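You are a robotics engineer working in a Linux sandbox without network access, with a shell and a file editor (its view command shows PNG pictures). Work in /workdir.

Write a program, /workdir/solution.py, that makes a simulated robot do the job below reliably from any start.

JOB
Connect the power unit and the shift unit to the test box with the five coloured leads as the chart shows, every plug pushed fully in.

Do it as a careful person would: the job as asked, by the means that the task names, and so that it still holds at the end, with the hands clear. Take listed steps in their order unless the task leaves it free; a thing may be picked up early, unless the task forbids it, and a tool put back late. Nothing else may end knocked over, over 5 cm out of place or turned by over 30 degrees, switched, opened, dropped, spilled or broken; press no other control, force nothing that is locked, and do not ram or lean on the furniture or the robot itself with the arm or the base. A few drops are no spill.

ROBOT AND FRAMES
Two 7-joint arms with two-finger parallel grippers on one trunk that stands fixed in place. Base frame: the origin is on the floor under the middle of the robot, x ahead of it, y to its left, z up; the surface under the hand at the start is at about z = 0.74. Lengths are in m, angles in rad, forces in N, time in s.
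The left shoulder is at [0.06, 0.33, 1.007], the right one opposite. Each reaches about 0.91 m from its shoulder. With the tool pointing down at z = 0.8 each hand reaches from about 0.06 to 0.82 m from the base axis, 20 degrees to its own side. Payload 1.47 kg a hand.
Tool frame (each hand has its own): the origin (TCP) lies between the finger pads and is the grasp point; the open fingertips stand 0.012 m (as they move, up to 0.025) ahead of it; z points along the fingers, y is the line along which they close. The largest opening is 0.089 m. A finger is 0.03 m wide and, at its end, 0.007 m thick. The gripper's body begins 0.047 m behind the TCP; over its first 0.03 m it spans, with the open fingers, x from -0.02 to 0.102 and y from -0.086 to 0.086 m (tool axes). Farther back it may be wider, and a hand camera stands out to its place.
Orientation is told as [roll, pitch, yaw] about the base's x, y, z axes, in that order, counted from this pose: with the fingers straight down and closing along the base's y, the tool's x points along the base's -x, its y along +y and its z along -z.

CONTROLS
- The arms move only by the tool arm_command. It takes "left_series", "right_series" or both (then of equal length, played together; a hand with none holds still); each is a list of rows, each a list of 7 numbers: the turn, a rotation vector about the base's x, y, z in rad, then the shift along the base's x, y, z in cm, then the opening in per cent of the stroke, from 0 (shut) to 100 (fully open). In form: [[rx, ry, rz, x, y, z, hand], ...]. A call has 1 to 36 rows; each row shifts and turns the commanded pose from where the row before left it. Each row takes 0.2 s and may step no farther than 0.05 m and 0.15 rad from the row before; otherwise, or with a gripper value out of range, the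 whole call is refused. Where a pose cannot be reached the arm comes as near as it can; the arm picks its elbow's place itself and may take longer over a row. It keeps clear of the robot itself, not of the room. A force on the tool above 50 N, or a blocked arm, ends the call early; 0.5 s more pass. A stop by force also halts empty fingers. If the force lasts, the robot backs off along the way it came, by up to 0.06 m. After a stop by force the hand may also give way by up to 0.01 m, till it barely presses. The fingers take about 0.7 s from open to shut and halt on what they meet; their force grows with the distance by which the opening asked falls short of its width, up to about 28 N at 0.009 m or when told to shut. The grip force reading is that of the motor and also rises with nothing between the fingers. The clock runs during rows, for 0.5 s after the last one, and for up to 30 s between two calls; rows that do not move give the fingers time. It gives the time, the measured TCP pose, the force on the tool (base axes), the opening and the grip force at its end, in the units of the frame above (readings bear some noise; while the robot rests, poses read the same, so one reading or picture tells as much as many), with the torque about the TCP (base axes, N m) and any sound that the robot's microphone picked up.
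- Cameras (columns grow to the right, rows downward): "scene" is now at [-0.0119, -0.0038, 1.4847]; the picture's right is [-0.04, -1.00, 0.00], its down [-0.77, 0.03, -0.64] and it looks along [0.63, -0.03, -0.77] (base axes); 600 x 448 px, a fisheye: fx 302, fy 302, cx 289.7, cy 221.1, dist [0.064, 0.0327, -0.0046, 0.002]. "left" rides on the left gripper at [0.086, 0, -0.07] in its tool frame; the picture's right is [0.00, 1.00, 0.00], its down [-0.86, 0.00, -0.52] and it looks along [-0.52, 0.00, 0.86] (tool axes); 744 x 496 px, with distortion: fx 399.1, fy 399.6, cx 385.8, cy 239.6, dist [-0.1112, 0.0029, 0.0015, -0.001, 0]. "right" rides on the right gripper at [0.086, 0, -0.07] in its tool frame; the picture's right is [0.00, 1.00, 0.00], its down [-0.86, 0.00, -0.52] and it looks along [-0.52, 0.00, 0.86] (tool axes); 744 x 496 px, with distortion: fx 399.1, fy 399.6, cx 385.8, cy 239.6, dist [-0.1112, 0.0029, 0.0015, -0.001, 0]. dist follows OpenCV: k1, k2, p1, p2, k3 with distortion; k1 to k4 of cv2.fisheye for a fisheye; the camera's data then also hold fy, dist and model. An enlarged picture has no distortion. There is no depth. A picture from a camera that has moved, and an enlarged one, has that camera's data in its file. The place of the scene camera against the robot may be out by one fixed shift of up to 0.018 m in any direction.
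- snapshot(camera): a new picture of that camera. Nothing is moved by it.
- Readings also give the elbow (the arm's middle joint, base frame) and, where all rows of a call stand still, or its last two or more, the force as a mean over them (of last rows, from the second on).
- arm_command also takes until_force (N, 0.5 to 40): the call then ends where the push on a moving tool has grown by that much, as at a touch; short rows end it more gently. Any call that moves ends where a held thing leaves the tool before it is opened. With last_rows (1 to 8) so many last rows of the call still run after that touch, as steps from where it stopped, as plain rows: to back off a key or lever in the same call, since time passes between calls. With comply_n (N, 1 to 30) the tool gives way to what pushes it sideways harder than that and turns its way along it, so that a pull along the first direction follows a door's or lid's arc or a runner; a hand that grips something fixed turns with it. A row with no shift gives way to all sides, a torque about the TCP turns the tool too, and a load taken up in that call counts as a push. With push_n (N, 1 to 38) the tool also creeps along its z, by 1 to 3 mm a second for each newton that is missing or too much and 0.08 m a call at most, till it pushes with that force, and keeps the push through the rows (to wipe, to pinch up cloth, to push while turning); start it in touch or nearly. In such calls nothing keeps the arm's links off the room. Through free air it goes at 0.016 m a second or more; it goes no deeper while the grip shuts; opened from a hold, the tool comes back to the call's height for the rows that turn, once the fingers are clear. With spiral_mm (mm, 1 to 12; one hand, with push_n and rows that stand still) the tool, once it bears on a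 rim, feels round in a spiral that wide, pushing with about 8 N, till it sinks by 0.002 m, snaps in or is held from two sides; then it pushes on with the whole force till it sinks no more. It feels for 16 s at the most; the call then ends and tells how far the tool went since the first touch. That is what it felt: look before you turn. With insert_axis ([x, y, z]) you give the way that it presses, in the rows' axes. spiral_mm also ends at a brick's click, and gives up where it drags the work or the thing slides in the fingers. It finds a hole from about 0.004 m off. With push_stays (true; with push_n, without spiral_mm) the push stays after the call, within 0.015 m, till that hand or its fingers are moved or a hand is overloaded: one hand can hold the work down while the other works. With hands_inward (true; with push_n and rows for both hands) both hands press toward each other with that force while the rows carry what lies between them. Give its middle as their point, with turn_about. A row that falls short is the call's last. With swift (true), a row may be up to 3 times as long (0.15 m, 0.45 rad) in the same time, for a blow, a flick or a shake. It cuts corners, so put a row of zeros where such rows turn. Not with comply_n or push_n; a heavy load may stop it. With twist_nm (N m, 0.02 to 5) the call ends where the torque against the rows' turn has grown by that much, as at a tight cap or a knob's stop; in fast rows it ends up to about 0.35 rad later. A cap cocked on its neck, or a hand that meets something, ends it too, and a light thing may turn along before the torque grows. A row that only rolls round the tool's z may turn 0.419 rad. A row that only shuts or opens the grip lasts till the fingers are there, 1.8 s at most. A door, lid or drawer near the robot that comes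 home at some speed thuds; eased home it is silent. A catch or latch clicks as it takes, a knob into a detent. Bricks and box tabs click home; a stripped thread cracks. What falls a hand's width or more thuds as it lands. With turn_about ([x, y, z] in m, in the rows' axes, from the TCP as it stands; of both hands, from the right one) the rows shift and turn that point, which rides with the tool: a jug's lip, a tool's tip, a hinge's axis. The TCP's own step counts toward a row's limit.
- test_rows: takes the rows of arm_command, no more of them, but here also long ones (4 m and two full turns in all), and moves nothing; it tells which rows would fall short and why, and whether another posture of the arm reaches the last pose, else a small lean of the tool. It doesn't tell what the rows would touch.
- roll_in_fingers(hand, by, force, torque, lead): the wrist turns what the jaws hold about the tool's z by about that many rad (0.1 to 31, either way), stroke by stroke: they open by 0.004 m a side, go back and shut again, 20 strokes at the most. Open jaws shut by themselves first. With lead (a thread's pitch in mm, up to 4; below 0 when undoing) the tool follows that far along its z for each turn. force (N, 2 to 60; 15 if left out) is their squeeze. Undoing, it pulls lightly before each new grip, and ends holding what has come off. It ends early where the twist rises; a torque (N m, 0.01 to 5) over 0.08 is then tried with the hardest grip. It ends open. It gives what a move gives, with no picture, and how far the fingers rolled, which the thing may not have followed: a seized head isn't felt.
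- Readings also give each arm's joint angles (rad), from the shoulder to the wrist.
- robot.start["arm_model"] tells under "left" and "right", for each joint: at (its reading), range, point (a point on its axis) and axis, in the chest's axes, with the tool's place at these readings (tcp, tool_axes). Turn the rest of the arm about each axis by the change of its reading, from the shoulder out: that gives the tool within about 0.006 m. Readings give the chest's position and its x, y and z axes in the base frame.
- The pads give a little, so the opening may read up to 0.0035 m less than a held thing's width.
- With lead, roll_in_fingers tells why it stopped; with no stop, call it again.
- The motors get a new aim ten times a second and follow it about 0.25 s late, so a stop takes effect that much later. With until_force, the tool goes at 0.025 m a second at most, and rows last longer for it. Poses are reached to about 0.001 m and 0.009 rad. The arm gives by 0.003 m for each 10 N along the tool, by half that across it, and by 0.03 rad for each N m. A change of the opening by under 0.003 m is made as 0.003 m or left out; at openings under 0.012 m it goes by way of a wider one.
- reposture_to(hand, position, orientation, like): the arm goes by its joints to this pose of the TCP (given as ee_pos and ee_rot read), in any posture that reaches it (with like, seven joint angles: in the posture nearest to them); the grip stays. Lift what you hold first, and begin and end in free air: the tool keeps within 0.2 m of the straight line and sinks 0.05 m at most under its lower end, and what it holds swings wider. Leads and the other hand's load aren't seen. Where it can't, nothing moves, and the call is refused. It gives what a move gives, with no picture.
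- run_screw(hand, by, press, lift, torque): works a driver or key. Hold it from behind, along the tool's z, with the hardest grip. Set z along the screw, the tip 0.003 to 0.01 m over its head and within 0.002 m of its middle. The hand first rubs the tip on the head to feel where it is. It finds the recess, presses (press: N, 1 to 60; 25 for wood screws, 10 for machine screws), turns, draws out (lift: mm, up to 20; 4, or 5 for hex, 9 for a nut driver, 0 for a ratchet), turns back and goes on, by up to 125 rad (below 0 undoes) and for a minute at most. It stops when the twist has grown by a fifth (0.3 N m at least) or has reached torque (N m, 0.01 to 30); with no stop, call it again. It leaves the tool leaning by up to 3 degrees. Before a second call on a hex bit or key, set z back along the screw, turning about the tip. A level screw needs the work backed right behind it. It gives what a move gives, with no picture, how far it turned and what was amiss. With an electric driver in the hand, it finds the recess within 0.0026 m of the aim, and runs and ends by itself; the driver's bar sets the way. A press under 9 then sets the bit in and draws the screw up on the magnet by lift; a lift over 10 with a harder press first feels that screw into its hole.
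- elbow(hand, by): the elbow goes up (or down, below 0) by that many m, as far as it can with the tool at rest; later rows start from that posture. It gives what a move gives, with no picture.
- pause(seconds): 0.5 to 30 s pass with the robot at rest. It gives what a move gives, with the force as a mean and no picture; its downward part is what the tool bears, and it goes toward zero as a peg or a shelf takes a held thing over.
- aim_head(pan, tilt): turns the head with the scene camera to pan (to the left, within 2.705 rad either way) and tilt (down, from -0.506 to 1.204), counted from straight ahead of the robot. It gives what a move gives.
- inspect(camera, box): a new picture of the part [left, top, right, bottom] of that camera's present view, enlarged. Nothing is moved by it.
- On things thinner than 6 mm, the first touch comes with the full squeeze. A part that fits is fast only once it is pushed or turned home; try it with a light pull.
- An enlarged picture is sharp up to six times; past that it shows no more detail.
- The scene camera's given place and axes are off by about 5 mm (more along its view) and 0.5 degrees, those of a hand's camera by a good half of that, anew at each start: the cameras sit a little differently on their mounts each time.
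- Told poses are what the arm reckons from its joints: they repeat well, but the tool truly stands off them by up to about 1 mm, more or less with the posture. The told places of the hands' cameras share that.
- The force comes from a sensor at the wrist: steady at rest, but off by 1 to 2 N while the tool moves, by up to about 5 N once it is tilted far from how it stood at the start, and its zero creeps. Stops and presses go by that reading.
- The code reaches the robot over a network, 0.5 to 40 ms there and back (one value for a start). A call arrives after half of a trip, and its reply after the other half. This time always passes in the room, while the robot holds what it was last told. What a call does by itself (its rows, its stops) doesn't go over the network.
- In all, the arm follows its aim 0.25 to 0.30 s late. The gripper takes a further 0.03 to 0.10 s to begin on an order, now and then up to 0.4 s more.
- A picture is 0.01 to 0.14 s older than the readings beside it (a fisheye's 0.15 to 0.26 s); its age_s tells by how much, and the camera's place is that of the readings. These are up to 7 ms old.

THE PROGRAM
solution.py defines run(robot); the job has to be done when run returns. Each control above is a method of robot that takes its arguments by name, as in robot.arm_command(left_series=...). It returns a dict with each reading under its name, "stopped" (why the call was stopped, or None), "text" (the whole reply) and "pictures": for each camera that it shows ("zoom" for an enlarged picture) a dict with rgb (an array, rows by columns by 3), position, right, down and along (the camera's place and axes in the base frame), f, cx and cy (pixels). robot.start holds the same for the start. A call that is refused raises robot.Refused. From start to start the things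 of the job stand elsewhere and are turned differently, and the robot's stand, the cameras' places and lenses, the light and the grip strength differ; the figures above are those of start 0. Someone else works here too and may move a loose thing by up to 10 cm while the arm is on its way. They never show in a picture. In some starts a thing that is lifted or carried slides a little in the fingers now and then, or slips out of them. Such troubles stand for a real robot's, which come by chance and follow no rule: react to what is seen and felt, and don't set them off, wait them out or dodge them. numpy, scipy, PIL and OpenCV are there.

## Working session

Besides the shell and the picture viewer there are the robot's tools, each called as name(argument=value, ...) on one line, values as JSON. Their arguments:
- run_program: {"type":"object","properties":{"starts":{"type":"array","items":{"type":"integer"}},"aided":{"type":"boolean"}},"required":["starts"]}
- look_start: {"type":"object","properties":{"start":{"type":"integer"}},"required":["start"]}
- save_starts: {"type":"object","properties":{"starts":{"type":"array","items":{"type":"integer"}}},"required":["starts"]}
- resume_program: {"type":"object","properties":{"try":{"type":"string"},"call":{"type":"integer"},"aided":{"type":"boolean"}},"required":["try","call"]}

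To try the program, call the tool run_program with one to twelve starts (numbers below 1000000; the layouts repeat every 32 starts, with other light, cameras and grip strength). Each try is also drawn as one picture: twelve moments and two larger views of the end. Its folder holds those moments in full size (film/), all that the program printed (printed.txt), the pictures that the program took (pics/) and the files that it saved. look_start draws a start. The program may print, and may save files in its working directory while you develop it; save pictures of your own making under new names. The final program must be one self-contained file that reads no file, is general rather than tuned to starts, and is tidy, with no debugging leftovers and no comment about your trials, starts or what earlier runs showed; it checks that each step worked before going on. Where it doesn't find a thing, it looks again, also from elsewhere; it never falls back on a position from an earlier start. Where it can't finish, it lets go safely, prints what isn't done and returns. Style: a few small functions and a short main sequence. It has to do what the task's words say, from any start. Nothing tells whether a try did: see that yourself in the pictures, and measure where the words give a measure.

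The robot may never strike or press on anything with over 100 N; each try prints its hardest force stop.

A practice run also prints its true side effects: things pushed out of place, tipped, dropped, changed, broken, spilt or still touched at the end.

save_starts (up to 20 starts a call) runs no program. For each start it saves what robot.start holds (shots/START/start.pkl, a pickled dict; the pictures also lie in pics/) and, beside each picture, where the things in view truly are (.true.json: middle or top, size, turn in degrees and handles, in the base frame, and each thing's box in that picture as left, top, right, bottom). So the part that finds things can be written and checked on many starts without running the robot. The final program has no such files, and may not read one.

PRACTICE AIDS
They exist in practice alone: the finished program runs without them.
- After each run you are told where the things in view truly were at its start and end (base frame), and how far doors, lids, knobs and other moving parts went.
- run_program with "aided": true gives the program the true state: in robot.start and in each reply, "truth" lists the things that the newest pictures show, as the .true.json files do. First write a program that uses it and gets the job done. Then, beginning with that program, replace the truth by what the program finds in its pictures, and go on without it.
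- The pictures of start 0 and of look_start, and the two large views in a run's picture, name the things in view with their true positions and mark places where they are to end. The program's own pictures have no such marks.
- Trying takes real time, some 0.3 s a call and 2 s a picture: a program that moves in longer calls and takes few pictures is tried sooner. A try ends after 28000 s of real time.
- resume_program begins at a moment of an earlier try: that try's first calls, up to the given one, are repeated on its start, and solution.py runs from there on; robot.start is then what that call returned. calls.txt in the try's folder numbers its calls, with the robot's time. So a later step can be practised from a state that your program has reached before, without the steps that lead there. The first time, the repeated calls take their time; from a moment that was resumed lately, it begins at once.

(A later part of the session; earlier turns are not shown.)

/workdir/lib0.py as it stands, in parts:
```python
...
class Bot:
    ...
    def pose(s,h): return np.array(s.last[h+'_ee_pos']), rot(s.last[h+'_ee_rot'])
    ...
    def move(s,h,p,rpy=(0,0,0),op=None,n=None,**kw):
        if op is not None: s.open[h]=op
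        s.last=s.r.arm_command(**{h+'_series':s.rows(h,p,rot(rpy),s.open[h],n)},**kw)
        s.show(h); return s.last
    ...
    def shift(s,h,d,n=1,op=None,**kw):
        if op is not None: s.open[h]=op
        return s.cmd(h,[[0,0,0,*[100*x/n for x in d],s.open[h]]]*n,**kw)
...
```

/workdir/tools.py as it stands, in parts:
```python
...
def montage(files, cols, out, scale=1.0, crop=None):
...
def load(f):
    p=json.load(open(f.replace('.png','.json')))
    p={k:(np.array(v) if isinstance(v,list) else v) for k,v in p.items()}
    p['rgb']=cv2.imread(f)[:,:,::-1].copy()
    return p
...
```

run_program(starts=[0], aided=true)

```text
start 0: the program ran to its end; ended at 82 s after 65 calls; force stops 0; side effects: tb white lead a is still touched; picture: runs/007_start0/film.png
truly, at the start (base frame, m): red lead middle [0.301, 0.169, 0.743]; red plug middle [0.395, 0.248, 0.747], turned -63.0 degrees; red plug middle [0.42, 0.198, 0.747], turned -63.0 degrees; yellow lead middle [0.288, 0.06, 0.743]; yellow plug middle [0.387, 0.133, 0.747], turned -66.0 degrees; yellow plug middle [0.407, 0.082, 0.747], turned -68.0 degrees; blue lead middle [0.29, 0.006, 0.745]; blue plug middle [0.397, -0.049, 0.747], turned -101.0 degrees; blue plug middle [0.416, 0.003, 0.747], turned -104.0 degrees; white lead middle [0.287, -0.145, 0.743]; white plug middle [0.409, -0.159, 0.747], turned -83.0 degrees; white plug middle [0.402, -0.103, 0.747], turned -83.0 degrees; black lead middle [0.271, -0.28, 0.743]; black plug middle [0.394, -0.271, 0.747], turned -73.0 degrees; black plug middle [0.377, -0.218, 0.747], turned -73.0 degrees
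truly, at the end (base frame, m): red lead middle [0.301, 0.169, 0.743]; red plug middle [0.395, 0.248, 0.747], turned -63.0 degrees; red plug middle [0.42, 0.198, 0.747], turned -63.0 degrees; yellow lead middle [0.288, 0.06, 0.743]; yellow plug middle [0.387, 0.133, 0.747], turned -66.0 degrees; yellow plug middle [0.407, 0.082, 0.747], turned -68.0 degrees; blue lead middle [0.29, 0.006, 0.745]; blue plug middle [0.397, -0.049, 0.747], turned -101.0 degrees; blue plug middle [0.416, 0.003, 0.747], turned -104.0 degrees; white lead middle [0.319, -0.232, 0.755]; white plug middle [0.439, -0.295, 0.777], turned -90.0 degrees; white plug middle [0.406, -0.105, 0.747], turned -45.0 degrees; black lead middle [0.271, -0.28, 0.743]; black plug middle [0.394, -0.271, 0.747], turned -73.0 degrees; black plug middle [0.377, -0.218, 0.747], turned -73.0 degrees
1, -0.04, -0.01] w 0.0179 27.7 
t=59.7 right [0.4298, -0.2956, 0.8014] [0.002, 0.023, 0.004] F [0.1, -0.2, 0.1] M [0.02, 0.01, 0.0] w 0.0179 27.5 
t=60.6 right [0.4245, -0.2951, 0.8023] [0.002, 0.023, 0.004] F [-0.3, -0.2, 0.0] M [0.04, -0.03, -0.01] w 0.0179 28.3 
    TRUTH [([0.434, -0.295, 0.783], -90.0, 89)]
-- (0, 0) {'push_n': 20, 'comply_n': 1, 'turn_about': [0.034, 0, -0.02]}
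t=61.8 right [0.4385, -0.2958, 0.8004] [0.002, 0.0, 0.003] F [0.0, 0.0, -0.3] M [0.0, 0.01, 0.0] w 0.0179 28.5 
t=64.7 right [0.4535, -0.2953, 0.802] [0.0, 0.028, 0.002] F [-18.1, -0.4, 0.9] M [-0.02, 0.24, -0.03] w 0.0179 28.1 
    ['heard: snap'] [-13.62, 0.37, 2.54]
    TRUTH [([0.463, -0.295, 0.782], -90.0, 89)]
t=65.9 right [0.4535, -0.2953, 0.802] [0.0, 0.026, 0.002] F [-18.2, -0.4, 1.0] M [-0.04, 0.22, -0.03] w 0.0179 28.1 
t=66.8 right [0.4535, -0.2952, 0.8019] [-0.004, 0.023, 0.0] F [-9.6, -0.3, -3.7] M [-0.03, 0.18, -0.02] w 0.0179 28.3 
t=67.7 right [0.4533, -0.2952, 0.8018] [-0.002, 0.016, 0.002] F [-1.6, 1.2, -12.1] M [-0.03, 0.35, 0.01] w 0.0179 28.3 
t=68.7 right [0.4527, -0.2951, 0.8037] [-0.002, 0.003, 0.0] F [5.6, 0.5, -14.8] M [0.02, 0.24, 0.01] w 0.0179 27.8 
t=69.6 right [0.4518, -0.2951, 0.8062] [0.0, -0.014, 0.0] F [11.5, 0.4, -14.0] M [-0.01, 0.04, -0.01] w 0.0179 27.6 
t=70.5 right [0.4498, -0.2951, 0.8078] [0.0, -0.024, -0.001] F [15.5, -0.5, -12.9] M [0.03, -0.18, 0.0] w 0.0179 28.2 
    TRUTH [([0.461, -0.295, 0.785], -90.0, 82)]
-- (0, 0) {'push_n': 20}
t=72.5 right [0.4276, -0.2952, 0.7994] [0.0, 0.023, 0.0] F [0.1, -0.1, 0.1] M [0.01, 0.03, 0.0] w 0.0179 27.5 
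t=75.4 right [0.442, -0.2951, 0.7961] [-0.002, 0.054, 0.0] F [-20.0, -0.2, 5.0] M [-0.02, 0.4, -0.02] w 0.0179 27.8 
    TRUTH [([0.451, -0.295, 0.772], -90.0, 78)]
t=76.5 right [0.4419, -0.295, 0.7957] [-0.002, 0.056, 0.0] F [-19.3, 0.1, 3.7] M [-0.03, 0.41, -0.01] w 0.0179 28.1 
t=77.5 right [0.4416, -0.2952, 0.7953] [0.0, 0.047, 0.002] F [-10.1, 1.2, -1.3] M [-0.02, 0.31, 0.03] w 0.0179 27.7 
t=78.4 right [0.441, -0.2952, 0.798] [-0.002, 0.031, -0.002] F [-3.1, -0.6, -0.6] M [-0.06, 0.09, -0.03] w 0.0179 27.8 
t=80.1 right [0.439, -0.2954, 0.8006] [0.0, 0.023, 0.0] F [0.1, 0.2, -0.2] M [-0.03, 0.01, 0.0] w 0.0179 28.7 
t=81.0 right [0.4341, -0.2952, 0.8005] [0.0, 0.023, 0.0] F [0.2, 0.3, -0.4] M [-0.04, 0.04, -0.01] w 0.0179 27.8 
t=82.0 right [0.4287, -0.2948, 0.8003] [0.0, 0.023, 0.0] F [0.2, 0.0, 0.0] M [-0.02, 0.03, 0.0] w 0.0179 27.8 
    TRUTH [([0.439, -0.295, 0.777], -90.0, 80)]
```

```bash
cd /workdir; d=$(ls -d runs/* | tail -1); cat $d/printed.txt | cut -c1-220
```

```text
t=1.9 right [0.399, -0.1603, 0.8078] [-0.002, 0.001, 0.123] F [-0.1, 0.5, 0.1] M [-0.07, 0.0, 0.0] w 0.0307 0.1 
t=3.0 right [0.3991, -0.1602, 0.767] [-0.002, 0.0, 0.121] F [0.4, -0.5, 0.3] M [0.04, 0.05, 0.0] w 0.0307 0.0 
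t=4.2 right [0.3992, -0.1601, 0.7669] [0.004, -0.002, 0.122] F [0.0, -0.3, 0.1] M [0.03, 0.01, 0.01] w 0.0179 27.7 
t=5.5 right [0.3987, -0.1607, 0.8173] [0.004, -0.002, 0.122] F [0.3, -0.6, 0.1] M [0.08, 0.05, 0.0] w 0.0179 27.8 
t=8.1 right [0.439, -0.2947, 0.8007] [-0.002, 0.002, -0.002] F [0.1, 0.3, 0.1] M [-0.01, 0.03, 0.01] w 0.0179 28.1 
-- (0, 0) {'push_n': 25, 'spiral_mm': 4, 'turn_about': [0.034, 0, -0.02]}
t=9.3 right [0.4389, -0.2963, 0.8016] [0.0, 0.002, -0.002] F [0.2, 0.1, 0.1] M [-0.02, 0.04, 0.0] w 0.0179 27.5 
t=12.5 right [0.4536, -0.2953, 0.802] [-0.002, 0.024, 0.002] F [0.0, 0.0, -0.5] M [0.0, 0.02, -0.01] w 0.0179 27.7 stopped in row 2 (right hand): it sank and bears again, or is held from two sides; the commanded pos
    ['the right tool went since the first touch: [0.0085, 0.0, 0.0005]', 'heard: snap'] [-8.08, 0.42, 2.3]
    TRUTH [([0.463, -0.295, 0.782], -90.0, 89)]
t=13.7 right [0.4536, -0.2953, 0.802] [-0.002, 0.024, 0.002] F [-0.1, 0.1, 0.1] M [0.0, 0.0, 0.0] w 0.0179 28.1 
t=14.6 right [0.4534, -0.2953, 0.8018] [-0.002, 0.016, 0.0] F [10.4, -0.3, -5.3] M [-0.01, -0.03, 0.01] w 0.0179 27.8 
t=15.6 right [0.4499, -0.2953, 0.8017] [-0.002, 0.016, 0.0] F [11.5, -0.4, -5.4] M [-0.01, -0.05, -0.01] w 0.0179 28.4 
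t=16.5 right [0.4389, -0.2952, 0.8016] [-0.002, 0.024, 0.004] F [0.0, -0.4, -0.1] M [0.06, -0.01, 0.0] w 0.0179 28.0 
    ['heard: pop'] None
t=17.4 right [0.4335, -0.2953, 0.8017] [-0.002, 0.024, 0.002] F [0.2, 0.0, -0.2] M [0.02, 0.04, 0.0] w 0.0179 27.9 
t=18.4 right [0.4292, -0.2952, 0.8013] [-0.002, 0.024, 0.002] F [0.0, 0.0, 0.3] M [-0.01, 0.0, -0.01] w 0.0179 28.1 
    TRUTH [([0.439, -0.295, 0.782], -90.0, 89)]
-- (0, 0) {'push_n': 15, 'spiral_mm': 4, 'turn_about': [0.034, 0, -0.02]}
t=19.5 right [0.4385, -0.2957, 0.8023] [-0.004, 0.0, 0.002] F [0.1, 0.3, 0.0] M [-0.06, 0.0, 0.01] w 0.0179 27.9 
t=29.1 right [0.4534, -0.2951, 0.8019] [-0.002, 0.021, 0.0] F [0.8, -0.5, -0.1] M [0.0, 0.06, 0.0] w 0.0179 27.6 stopped in row 2 (right hand): it sank and bears again, or is held from two sides; the commanded pos
    ['the right tool went since the first touch: [0.0082, 0.0001, 0.0005]', 'heard: snap'] [-8.18, -0.01, -0.7]
    TRUTH [([0.463, -0.295, 0.782], -90.0, 89)]
t=30.3 right [0.4534, -0.2951, 0.8018] [-0.002, 0.021, 0.0] F [2.5, -0.1, -0.3] M [-0.03, -0.01, 0.0] w 0.0179 28.0 
t=31.2 right [0.4523, -0.295, 0.8018] [0.0, 0.012, 0.0] F [11.8, -0.4, -5.3] M [-0.01, -0.1, 0.0] w 0.0179 28.1 
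t=32.1 right [0.4425, -0.2946, 0.8019] [-0.002, 0.021, 0.0] F [0.0, -0.2, 1.3] M [0.01, -0.06, 0.0] w 0.0179 27.7 
    ['heard: pop'] None
t=33.1 right [0.4379, -0.2948, 0.8015] [-0.002, 0.023, 0.002] F [0.3, 0.1, -0.1] M [-0.01, 0.04, 0.0] w 0.0179 28.0 
t=34.0 right [0.4322, -0.2948, 0.8015] [-0.002, 0.021, 0.0] F [0.3, -0.2, 0.2] M [0.03, 0.05, 0.0] w 0.0179 28.1 
t=34.9 right [0.4276, -0.2948, 0.8013] [-0.002, 0.021, 0.0] F [0.3, 0.2, 0.3] M [-0.02, 0.04, 0.0] w 0.0179 28.2 
    TRUTH [([0.437, -0.295, 0.782], -90.0, 89)]
-- (0.002, 0.001) {'push_n': 20, 'spiral_mm': 4, 'turn_about': [0.034, 0, -0.02]}
t=36.1 right [0.4382, -0.293, 0.8031] [-0.002, 0.0, 0.0] F [0.1, 0.0, -0.1] M [-0.01, 0.02, 0.0] w 0.0179 28.0 
t=40.4 right [0.4534, -0.2949, 0.8021] [-0.002, 0.026, 0.0] F [-1.5, 0.5, 0.6] M [-0.03, -0.02, 0.01] w 0.0179 28.2 stopped in row 2 (right hand): it sank and bears again, or is held from two sides; the commanded pos
    ['the right tool went since the first touch: [0.0122, -0.0018, 0.0005]', 'heard: snap'] [-8.23, -0.09, 1.62]
    TRUTH [([0.463, -0.295, 0.782], -90.0, 89)]
t=41.6 right [0.4534, -0.2949, 0.8021] [-0.002, 0.026, 0.0] F [-0.5, 0.0, 0.3] M [-0.01, -0.01, -0.01] w 0.0179 28.1 
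t=42.5 right [0.4532, -0.2949, 0.8019] [-0.002, 0.019, 0.0] F [8.3, 0.0, -4.5] M [-0.06, -0.02, -0.01] w 0.0179 28.2 
t=43.4 right [0.4499, -0.2948, 0.802] [-0.002, 0.018, -0.002] F [11.9, -0.4, -6.3] M [-0.03, -0.04, -0.02] w 0.0179 28.1 
t=44.4 right [0.4387, -0.2947, 0.8018] [-0.003, 0.028, 0.0] F [-0.1, 0.3, 0.1] M [-0.04, -0.01, -0.01] w 0.0179 28.0 
    ['heard: pop'] None
t=45.3 right [0.4339, -0.2946, 0.802] [-0.004, 0.026, 0.0] F [0.0, 0.1, 0.1] M [-0.02, 0.0, 0.0] w 0.0179 28.2 
t=46.2 right [0.429, -0.2947, 0.8016] [-0.004, 0.026, 0.0] F [0.4, 0.0, 0.1] M [0.0, 0.07, 0.0] w 0.0179 28.0 
    TRUTH [([0.439, -0.294, 0.782], -90.0, 89)]
-- (0, 0) {'push_n': 15, 'spiral_mm': 4}
t=47.4 right [0.4387, -0.296, 0.8018] [0.005, 0.002, 0.0] F [-0.2, 0.1, 0.1] M [-0.02, -0.03, -0.01] w 0.0179 28.2 
t=54.9 right [0.4492, -0.2954, 0.8019] [0.002, 0.023, 0.004] F [-0.8, -0.1, 0.3] M [-0.05, 0.02, -0.01] w 0.0179 28.2 stopped in row 2 (right hand): it sank and bears again, or is held from two sides; the commanded pos
    ['the right tool went since the first touch: [0.0047, 0.0001, 0.0003]'] [-8.2, 1.15, 1.88]
    TRUTH [([0.459, -0.295, 0.782], -90.0, 89)]
t=56.0 right [0.4492, -0.2954, 0.8019] [0.002, 0.023, 0.004] F [-0.1, 0.0, -0.1] M [-0.02, 0.0, 0.0] w 0.0179 27.5 
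t=56.9 right [0.4463, -0.2952, 0.8017] [0.002, 0.019, 0.002] F [4.2, 0.0, -1.6] M [-0.05, 0.03, 0.0] w 0.0179 27.9 
t=57.9 right [0.4397, -0.295, 0.8018] [0.002, 0.023, 0.004] F [0.3, 0.2, -0.4] M [-0.04, 0.04, 0.0] w 0.0179 28.1 
t=58.8 right [0.4341, -0.2952, 0.8017] [0.002, 0.023, 0.004] F [-0.2, -0.1, 0.0] M [0.01, -0.04, -0.01] w 0.0179 27.7 
t=59.7 right [0.4298, -0.2956, 0.8014] [0.002, 0.023, 0.004] F [0.1, -0.2, 0.1] M [0.02, 0.01, 0.0] w 0.0179 27.5 
t=60.6 right [0.4245, -0.2951, 0.8023] [0.002, 0.023, 0.004] F [-0.3, -0.2, 0.0] M [0.04, -0.03, -0.01] w 0.0179 28.3 
    TRUTH [([0.434, -0.295, 0.783], -90.0, 89)]
-- (0, 0) {'push_n': 20, 'comply_n': 1, 'turn_about': [0.034, 0, -0.02]}
t=61.8 right [0.4385, -0.2958, 0.8004] [0.002, 0.0, 0.003] F [0.0, 0.0, -0.3] M [0.0, 0.01, 0.0] w 0.0179 28.5 
t=64.7 right [0.4535, -0.2953, 0.802] [0.0, 0.028, 0.002] F [-18.1, -0.4, 0.9] M [-0.02, 0.24, -0.03] w 0.0179 28.1 
    ['heard: snap'] [-13.62, 0.37, 2.54]
    TRUTH [([0.463, -0.295, 0.782], -90.0, 89)]
t=65.9 right [0.4535, -0.2953, 0.802] [0.0, 0.026, 0.002] F [-18.2, -0.4, 1.0] M [-0.04, 0.22, -0.03] w 0.0179 28.1 
t=66.8 right [0.4535, -0.2952, 0.8019] [-0.004, 0.023, 0.0] F [-9.6, -0.3, -3.7] M [-0.03, 0.18, -0.02] w 0.0179 28.3 
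t=67.7 right [0.4533, -0.2952, 0.8018] [-0.002, 0.016, 0.002] F [-1.6, 1.2, -12.1] M [-0.03, 0.35, 0.01] w 0.0179 28.3 
t=68.7 right [0.4527, -0.2951, 0.8037] [-0.002, 0.003, 0.0] F [5.6, 0.5, -14.8] M [0.02, 0.24, 0.01] w 0.0179 27.8 
t=69.6 right [0.4518, -0.2951, 0.8062] [0.0, -0.014, 0.0] F [11.5, 0.4, -14.0] M [-0.01, 0.04, -0.01] w 0.0179 27.6 
t=70.5 right [0.4498, -0.2951, 0.8078] [0.0, -0.024, -0.001] F [15.5, -0.5, -12.9] M [0.03, -0.18, 0.0] w 0.0179 28.2 
    TRUTH [([0.461, -0.295, 0.785], -90.0, 82)]
-- (0, 0) {'push_n': 20}
t=72.5 right [0.4276, -0.2952, 0.7994] [0.0, 0.023, 0.0] F [0.1, -0.1, 0.1] M [0.01, 0.03, 0.0] w 0.0179 27.5 
t=75.4 right [0.442, -0.2951, 0.7961] [-0.002, 0.054, 0.0] F [-20.0, -0.2, 5.0] M [-0.02, 0.4, -0.02] w 0.0179 27.8 
    TRUTH [([0.451, -0.295, 0.772], -90.0, 78)]
t=76.5 right [0.4419, -0.295, 0.7957] [-0.002, 0.056, 0.0] F [-19.3, 0.1, 3.7] M [-0.03, 0.41, -0.01] w 0.0179 28.1 
t=77.5 right [0.4416, -0.2952, 0.7953] [0.0, 0.047, 0.002] F [-10.1, 1.2, -1.3] M [-0.02, 0.31, 0.03] w 0.0179 27.7 
t=78.4 right [0.441, -0.2952, 0.798] [-0.002, 0.031, -0.002] F [-3.1, -0.6, -0.6] M [-0.06, 0.09, -0.03] w 0.0179 27.8 
t=80.1 right [0.439, -0.2954, 0.8006] [0.0, 0.023, 0.0] F [0.1, 0.2, -0.2] M [-0.03, 0.01, 0.0] w 0.0179 28.7 
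t=81.0 right [0.4341, -0.2952, 0.8005] [0.0, 0.023, 0.0] F [0.2, 0.3, -0.4] M [-0.04, 0.04, -0.01] w 0.0179 27.8 
t=82.0 right [0.4287, -0.2948, 0.8003] [0.0, 0.023, 0.0] F [0.2, 0.0, 0.0] M [-0.02, 0.03, 0.0] w 0.0179 27.8 
    TRUTH [([0.439, -0.295, 0.777], -90.0, 80)]
```

```bash
cd /workdir; cat lib0.py > solution.py; cat >> solution.py <<'EOF'
def run(robot):
    b=Bot(robot)
    b.move('left',(0.35,0.45,0.95),(0,0,0))
    b.move('right',(0.35,-0.1,0.90),(0,0,0),op=35)
    first=True
    for h,s in (('right',-1),('left',1)):
        p0,Ra=b.pose(h)
        for x in (0.25,0.35,0.5):
            for y in (-0.2,-0.1,0,0.15,0.3,0.45):
                out=[]
                for yaw in (-150,-120,-90,-60,-40,0,40,60,90,120,150):
                    p=np.array([x,s*y,0.85])
                    rows=[[0,0,0,*(100*(p-p0)),35],[0,0,np.radians(yaw),0,0,0,35],[0,0,0,0,0,-8.4,35]]
                    r=robot.test_rows(**{h+'_series':rows})
                    if first or (yaw==90 and y==0.3 and x==0.25): print(r); first=False
                    out.append((yaw,r['text']))
                pickle.dump(out,open(f'reach_{h}_{x}_{y}.pkl','wb'))
        if h=='right':
            b.move('right',(0.35,-0.45,0.95),(0,0,0))
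            b.move('left',(0.35,0.1,0.90),(0,0,0),op=35)
    b.move('left',(0.36,0.0,0.88),(0,0,0),op=35)
    b.move('right',(0.36,-0.35,0.90),(0,0,1.2))
    b.move('right',(0.36,-0.22,0.88),(0,-0.7,1.2))
    robot.snapshot(camera='right')
    b.move('left',(0.36,0.0,0.88),(0,0,1.3),op=35)
    robot.snapshot(camera='right')
    robot.snapshot(camera='scene')
EOF
```

```text
(no output)
```

run_program(starts=[0])

```text
start 0: the program ran to its end; ended at 19 s after 407 calls; force stops 0; side effects: none; picture: runs/008_start0/film.png
truly, at the start (base frame, m): red lead middle [0.301, 0.169, 0.743]; red plug middle [0.395, 0.248, 0.747], turned -63.0 degrees; red plug middle [0.42, 0.198, 0.747], turned -63.0 degrees; yellow lead middle [0.288, 0.06, 0.743]; yellow plug middle [0.387, 0.133, 0.747], turned -66.0 degrees; yellow plug middle [0.407, 0.082, 0.747], turned -68.0 degrees; blue lead middle [0.29, 0.006, 0.745]; blue plug middle [0.397, -0.049, 0.747], turned -101.0 degrees; blue plug middle [0.416, 0.003, 0.747], turned -104.0 degrees; white lead middle [0.287, -0.145, 0.743]; white plug middle [0.409, -0.159, 0.747], turned -83.0 degrees; white plug middle [0.402, -0.103, 0.747], turned -83.0 degrees; black lead middle [0.271, -0.28, 0.743]; black plug middle [0.394, -0.271, 0.747], turned -73.0 degrees; black plug middle [0.377, -0.218, 0.747], turned -73.0 degrees
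truly, at the end (base frame, m): red lead middle [0.301, 0.169, 0.743]; red plug middle [0.395, 0.248, 0.747], turned -63.0 degrees; red plug middle [0.42, 0.198, 0.747], turned -63.0 degrees; yellow lead middle [0.288, 0.06, 0.743]; yellow plug middle [0.387, 0.133, 0.747], turned -66.0 degrees; yellow plug middle [0.407, 0.082, 0.747], turned -68.0 degrees; blue lead middle [0.29, 0.006, 0.745]; blue plug middle [0.397, -0.049, 0.747], turned -101.0 degrees; blue plug middle [0.416, 0.003, 0.747], turned -104.0 degrees; white lead middle [0.287, -0.145, 0.743]; white plug middle [0.409, -0.159, 0.747], turned -83.0 degrees; white plug middle [0.402, -0.103, 0.747], turned -83.0 degrees; black lead middle [0.271, -0.28, 0.743]; black plug middle [0.394, -0.271, 0.747], turned -73.0 degrees; black plug middle [0.377, -0.218, 0.747], turned -73.0 degrees
t=2.2 left [0.3499, 0.449, 0.9498] [-0.004, 0.0, -0.002] F [0.0, 0.1, 0.4] M [-0.02, 0.0, 0.0] w 0.0888 0.2 
t=3.7 right [0.3496, -0.1001, 0.9] [-0.002, 0.002, 0.0] F [0.4, -0.3, 0.4] M [0.05, 0.06, 0.0] w 0.0307 0.1 
{'stopped': None, 'text': 'every row is in reach', 'every row is in reach': '', 'pictures': {}}
{'stopped': None, 'text': 'right hand would fall short: row 2, 3 (row 2: joint 2, 7 at its end (1 is at the shoulder); short by 0.002 m and 0.419 rad; another posture of the arm reaches the last pose)', 'right hand would fall short': 'row 2, 3 (row 2: joint 2, 7 at its end (1 is at the shoulder); short by 0.002 m and 0.419 rad; another posture of the arm reaches the last pose)', 'pictures': {}}
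t=7.1 right [0.3503, -0.4495, 0.9506] [0.0, 0.0, 0.0] F [0.3, -0.4, 0.4] M [0.04, 0.04, 0.01] w 0.0307 0.0 
t=10.2 left [0.3507, 0.1006, 0.9005] [-0.002, 0.0, 0.002] F [-0.2, 0.2, 0.1] M [-0.04, -0.02, -0.01] w 0.0307 0.0 
{'stopped': None, 'text': 'every row is in reach', 'every row is in reach': '', 'pictures': {}}
t=11.6 left [0.3596, -0.0009, 0.8799] [0.0, 0.0, 0.0] F [0.2, -0.2, 0.3] M [0.01, 0.04, -0.01] w 0.0307 0.0 
t=14.9 right [0.3566, -0.3675, 0.9113] [0.004, 0.003, 0.967] F [0.2, 0.0, 0.1] M [0.0, 0.04, 0.01] w 0.0307 0.1 
t=15.7 right [0.3569, -0.3626, 0.9112] [0.004, -0.012, 0.967] F [0.5, 0.1, 0.2] M [-0.02, 0.07, 0.0] w 0.0307 0.2 
t=19.2 left [0.3591, -0.001, 0.8795] [0.004, 0.002, 1.302] F [-0.1, 0.0, 0.1] M [-0.03, 0.0, -0.01] w 0.0307 0.0
```

```bash
cd /workdir; d=$(ls -d runs/* | tail -1); ls $d $d/pics; python3 -c "
import pickle,glob,collections
c=collections.Counter()
for f in sorted(glob.glob('$d/**/reach*.pkl',recursive=True)):
    o=pickle.load(open(f,'rb'))
    print(f.split('/')[-1], [y for y,t in o if 'short' not in t and 'row ' not in t])
    for y,t in o: c[''.join(ch for ch in t if not ch.isdigit())]+=1
for k,v in c.most_common(8): print(v,k[:400])
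"
```

```text
runs/008_start0:
calls.txt
film
film.png
pics
printed.txt
reach_left_0.25_-0.1.pkl
reach_left_0.25_-0.2.pkl
reach_left_0.25_0.15.pkl
reach_left_0.25_0.3.pkl
reach_left_0.25_0.45.pkl
reach_left_0.25_0.pkl
reach_left_0.35_-0.1.pkl
reach_left_0.35_-0.2.pkl
reach_left_0.35_0.15.pkl
reach_left_0.35_0.3.pkl
reach_left_0.35_0.45.pkl
reach_left_0.35_0.pkl
reach_left_0.5_-0.1.pkl
reach_left_0.5_-0.2.pkl
reach_left_0.5_0.15.pkl
reach_left_0.5_0.3.pkl
reach_left_0.5_0.45.pkl
reach_left_0.5_0.pkl
reach_right_0.25_-0.1.pkl
reach_right_0.25_-0.2.pkl
reach_right_0.25_0.15.pkl
reach_right_0.25_0.3.pkl
reach_right_0.25_0.45.pkl
reach_right_0.25_0.pkl
reach_right_0.35_-0.1.pkl
reach_right_0.35_-0.2.pkl
reach_right_0.35_0.15.pkl
reach_right_0.35_0.3.pkl
reach_right_0.35_0.45.pkl
reach_right_0.35_0.pkl
reach_right_0.5_-0.1.pkl
reach_right_0.5_-0.2.pkl
reach_right_0.5_0.15.pkl
reach_right_0.5_0.3.pkl
reach_right_0.5_0.45.pkl
reach_right_0.5_0.pkl
solution.py

runs/008_start0/pics:
000_left.json
000_left.png
000_right.json
000_right.png
000_scene.json
000_scene.png
406_right.json
406_right.png
408_right.json
408_right.png
409_scene.json
409_scene.png
reach_left_0.25_-0.1.pkl []
reach_left_0.25_-0.2.pkl []
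reach_left_0.25_0.15.pkl []
reach_left_0.25_0.3.pkl []
reach_left_0.25_0.45.pkl []
reach_left_0.25_0.pkl []
reach_left_0.35_-0.1.pkl []
reach_left_0.35_-0.2.pkl []
reach_left_0.35_0.15.pkl []
reach_left_0.35_0.3.pkl []
reach_left_0.35_0.45.pkl []
reach_left_0.35_0.pkl []
reach_left_0.5_-0.1.pkl []
reach_left_0.5_-0.2.pkl []
reach_left_0.5_0.15.pkl []
reach_left_0.5_0.3.pkl []
reach_left_0.5_0.45.pkl []
reach_left_0.5_0.pkl []
reach_right_0.25_-0.1.pkl []
reach_right_0.25_-0.2.pkl []
reach_right_0.25_0.15.pkl []
reach_right_0.25_0.3.pkl []
reach_right_0.25_0.45.pkl []
reach_right_0.25_0.pkl []
reach_right_0.35_-0.1.pkl []
reach_right_0.35_-0.2.pkl []
reach_right_0.35_0.15.pkl []
reach_right_0.35_0.3.pkl []
reach_right_0.35_0.45.pkl []
reach_right_0.35_0.pkl []
reach_right_0.5_-0.1.pkl []
reach_right_0.5_-0.2.pkl []
reach_right_0.5_0.15.pkl []
reach_right_0.5_0.3.pkl []
reach_right_0.5_0.45.pkl []
reach_right_0.5_0.pkl []
284 every row is in reach
31 left hand would fall short: row ,  (row : joint  at its end ( is at the shoulder); short by . m and . rad; another posture of the arm reaches the last pose)
31 right hand would fall short: row ,  (row : joint  at its end ( is at the shoulder); short by . m and . rad; another posture of the arm reaches the last pose)
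23 left hand would fall short: row ,  (row : joint ,  at its end ( is at the shoulder); short by . m and . rad; another posture of the arm reaches the last pose)
23 right hand would fall short: row ,  (row : joint ,  at its end ( is at the shoulder); short by . m and . rad; another posture of the arm reaches the last pose)
2 left hand would fall short: row  (row : joint ,  at its end ( is at the shoulder); short by . m and . rad; another posture of the arm reaches the last pose)
2 right hand would fall short: row  (row : joint ,  at its end ( is at the shoulder); short by . m and . rad; another posture of the arm reaches the last pose)
```

```bash
cd /workdir; d=$(ls -d runs/* | tail -1); python3 -c "
import pickle,glob,collections,re
for h in ('right','left'):
  for x in (0.25,0.35,0.5):
    for y in (-0.2,-0.1,0,0.15,0.3,0.45):
        o=pickle.load(open(f'$d/reach_{h}_{x}_{y}.pkl','rb'))
        ok=[y for y,t in o if t.startswith('every')]
        bad=[(y,re.findall(r'and ([\d.]+) rad',t)) for y,t in o if not t.startswith('every')]
        print(h,x,y,ok[0],ok[-1],len(ok),bad[0] if h=='right' else bad[-1])
"
```

```text
right 0.25 -0.2 -150 90 9 (120, ['0.227'])
right 0.25 -0.1 -150 90 9 (120, ['0.157'])
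right 0.25 0 -150 90 9 (120, ['0.14'])
right 0.25 0.15 -150 90 9 (120, ['0.349'])
right 0.25 0.3 -150 40 7 (60, ['0.0'])
right 0.25 0.45 -150 0 6 (40, ['0.262'])
right 0.35 -0.2 -150 90 9 (120, ['0.454'])
right 0.35 -0.1 -150 90 9 (120, ['0.401'])
right 0.35 0 -150 90 9 (120, ['0.419'])
right 0.35 0.15 -150 60 8 (90, ['0.07'])
right 0.35 0.3 -150 40 7 (60, ['0.0'])
right 0.35 0.45 -150 0 6 (40, ['0.122'])
right 0.5 -0.2 -150 60 8 (90, ['0.349'])
right 0.5 -0.1 -150 60 8 (90, ['0.244'])
right 0.5 0 -150 60 8 (90, ['0.262'])
right 0.5 0.15 -150 60 8 (90, ['0.401'])
right 0.5 0.3 -150 40 7 (60, ['0.157'])
right 0.5 0.45 -150 0 6 (40, ['0.157'])
left 0.25 -0.2 -90 150 9 (-120, ['0.227'])
left 0.25 -0.1 -90 150 9 (-120, ['0.157'])
left 0.25 0 -90 150 9 (-120, ['0.14'])
left 0.25 0.15 -90 150 9 (-120, ['0.349'])
left 0.25 0.3 -40 150 7 (-60, ['0.0'])
left 0.25 0.45 0 150 6 (-40, ['0.262'])
left 0.35 -0.2 -90 150 9 (-120, ['0.454'])
left 0.35 -0.1 -90 150 9 (-120, ['0.401'])
left 0.35 0 -90 150 9 (-120, ['0.419'])
left 0.35 0.15 -60 150 8 (-90, ['0.07'])
left 0.35 0.3 -40 150 7 (-60, ['0.0'])
left 0.35 0.45 0 150 6 (-40, ['0.122'])
left 0.5 -0.2 -60 150 8 (-90, ['0.349'])
left 0.5 -0.1 -60 150 8 (-90, ['0.244'])
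left 0.5 0 -60 150 8 (-90, ['0.262'])
left 0.5 0.15 -60 150 8 (-90, ['0.401'])
left 0.5 0.3 -40 150 7 (-60, ['0.157'])
left 0.5 0.45 0 150 6 (-40, ['0.157'])
```

```bash
cd /workdir; python3 -c "
from tools import *
d='runs/008_start0/pics/'
montage([cv2.imread(d+'406_right.png')[::-1,::-1].copy(),cv2.imread(d+'408_right.png')[::-1,::-1].copy(),d+'409_scene.png'],2,'view/a.png')
"
```

```text
(no output)
```

View /workdir/view/a.png

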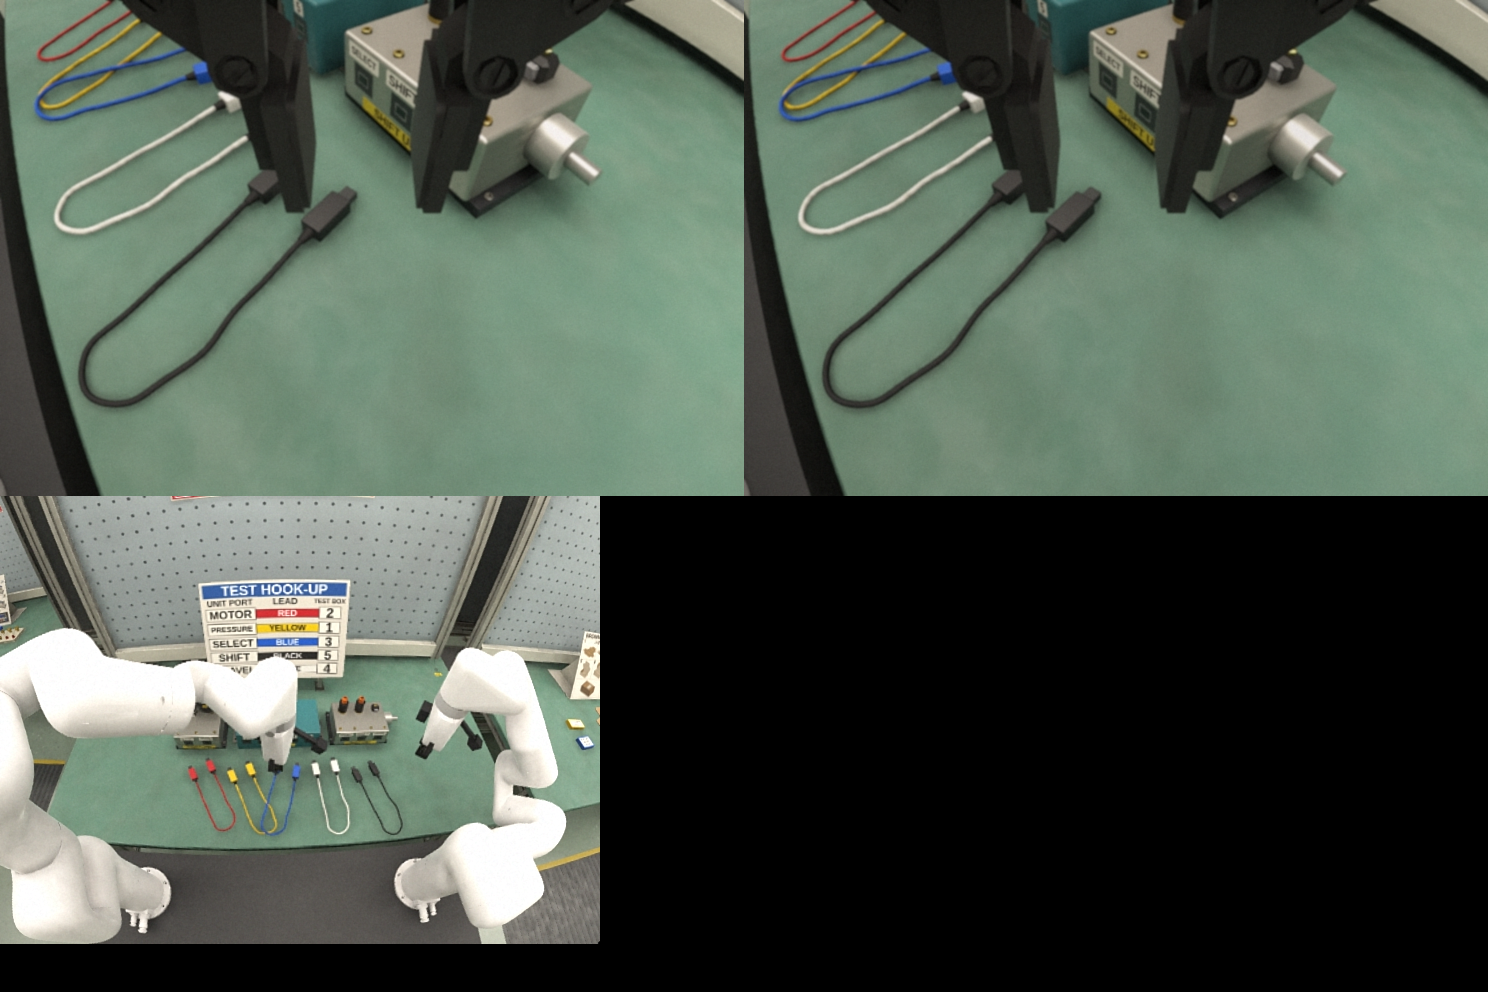

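```bash
cd /workdir; cat lib0.py > solution.py; cat >> solution.py <<'EOF'
def run(robot):
    b=Bot(robot)
    b.show=lambda h:None
    b.move('left',(0.30,0.48,1.02),(0,0,0))
    b.move('right',(0.30,-0.48,1.02),(0,0,0))
    robot.aim_head(pan=0,tilt=0.65)
    robot.pause(seconds=0.5)
    robot.snapshot(camera='scene')
    robot.inspect(camera='scene',box=[150,100,450,340])
    b.move('right',(0.33,0.0,1.02),(0,-0.2,0))
    b.shift('right',(0,0,0))
    r=robot.inspect(camera='right',box=[0,0,744,496]); print(r['text'])
    b.move('right',(0.40,-0.15,1.0),(0,0.42,0))
    b.move('left',(0.40,0.15,1.0),(0,0.42,0))
    b.shift('right',(0,0,0))
    r=robot.inspect(camera='right',box=[0,0,744,496])
    r=robot.inspect(camera='left',box=[0,0,744,496])
    r=robot.inspect(camera='left',box=[0,0,744,320]);  print(r['text'],r['pictures']['zoom']['rgb'].shape)
EOF
```

```text
(no output)
```

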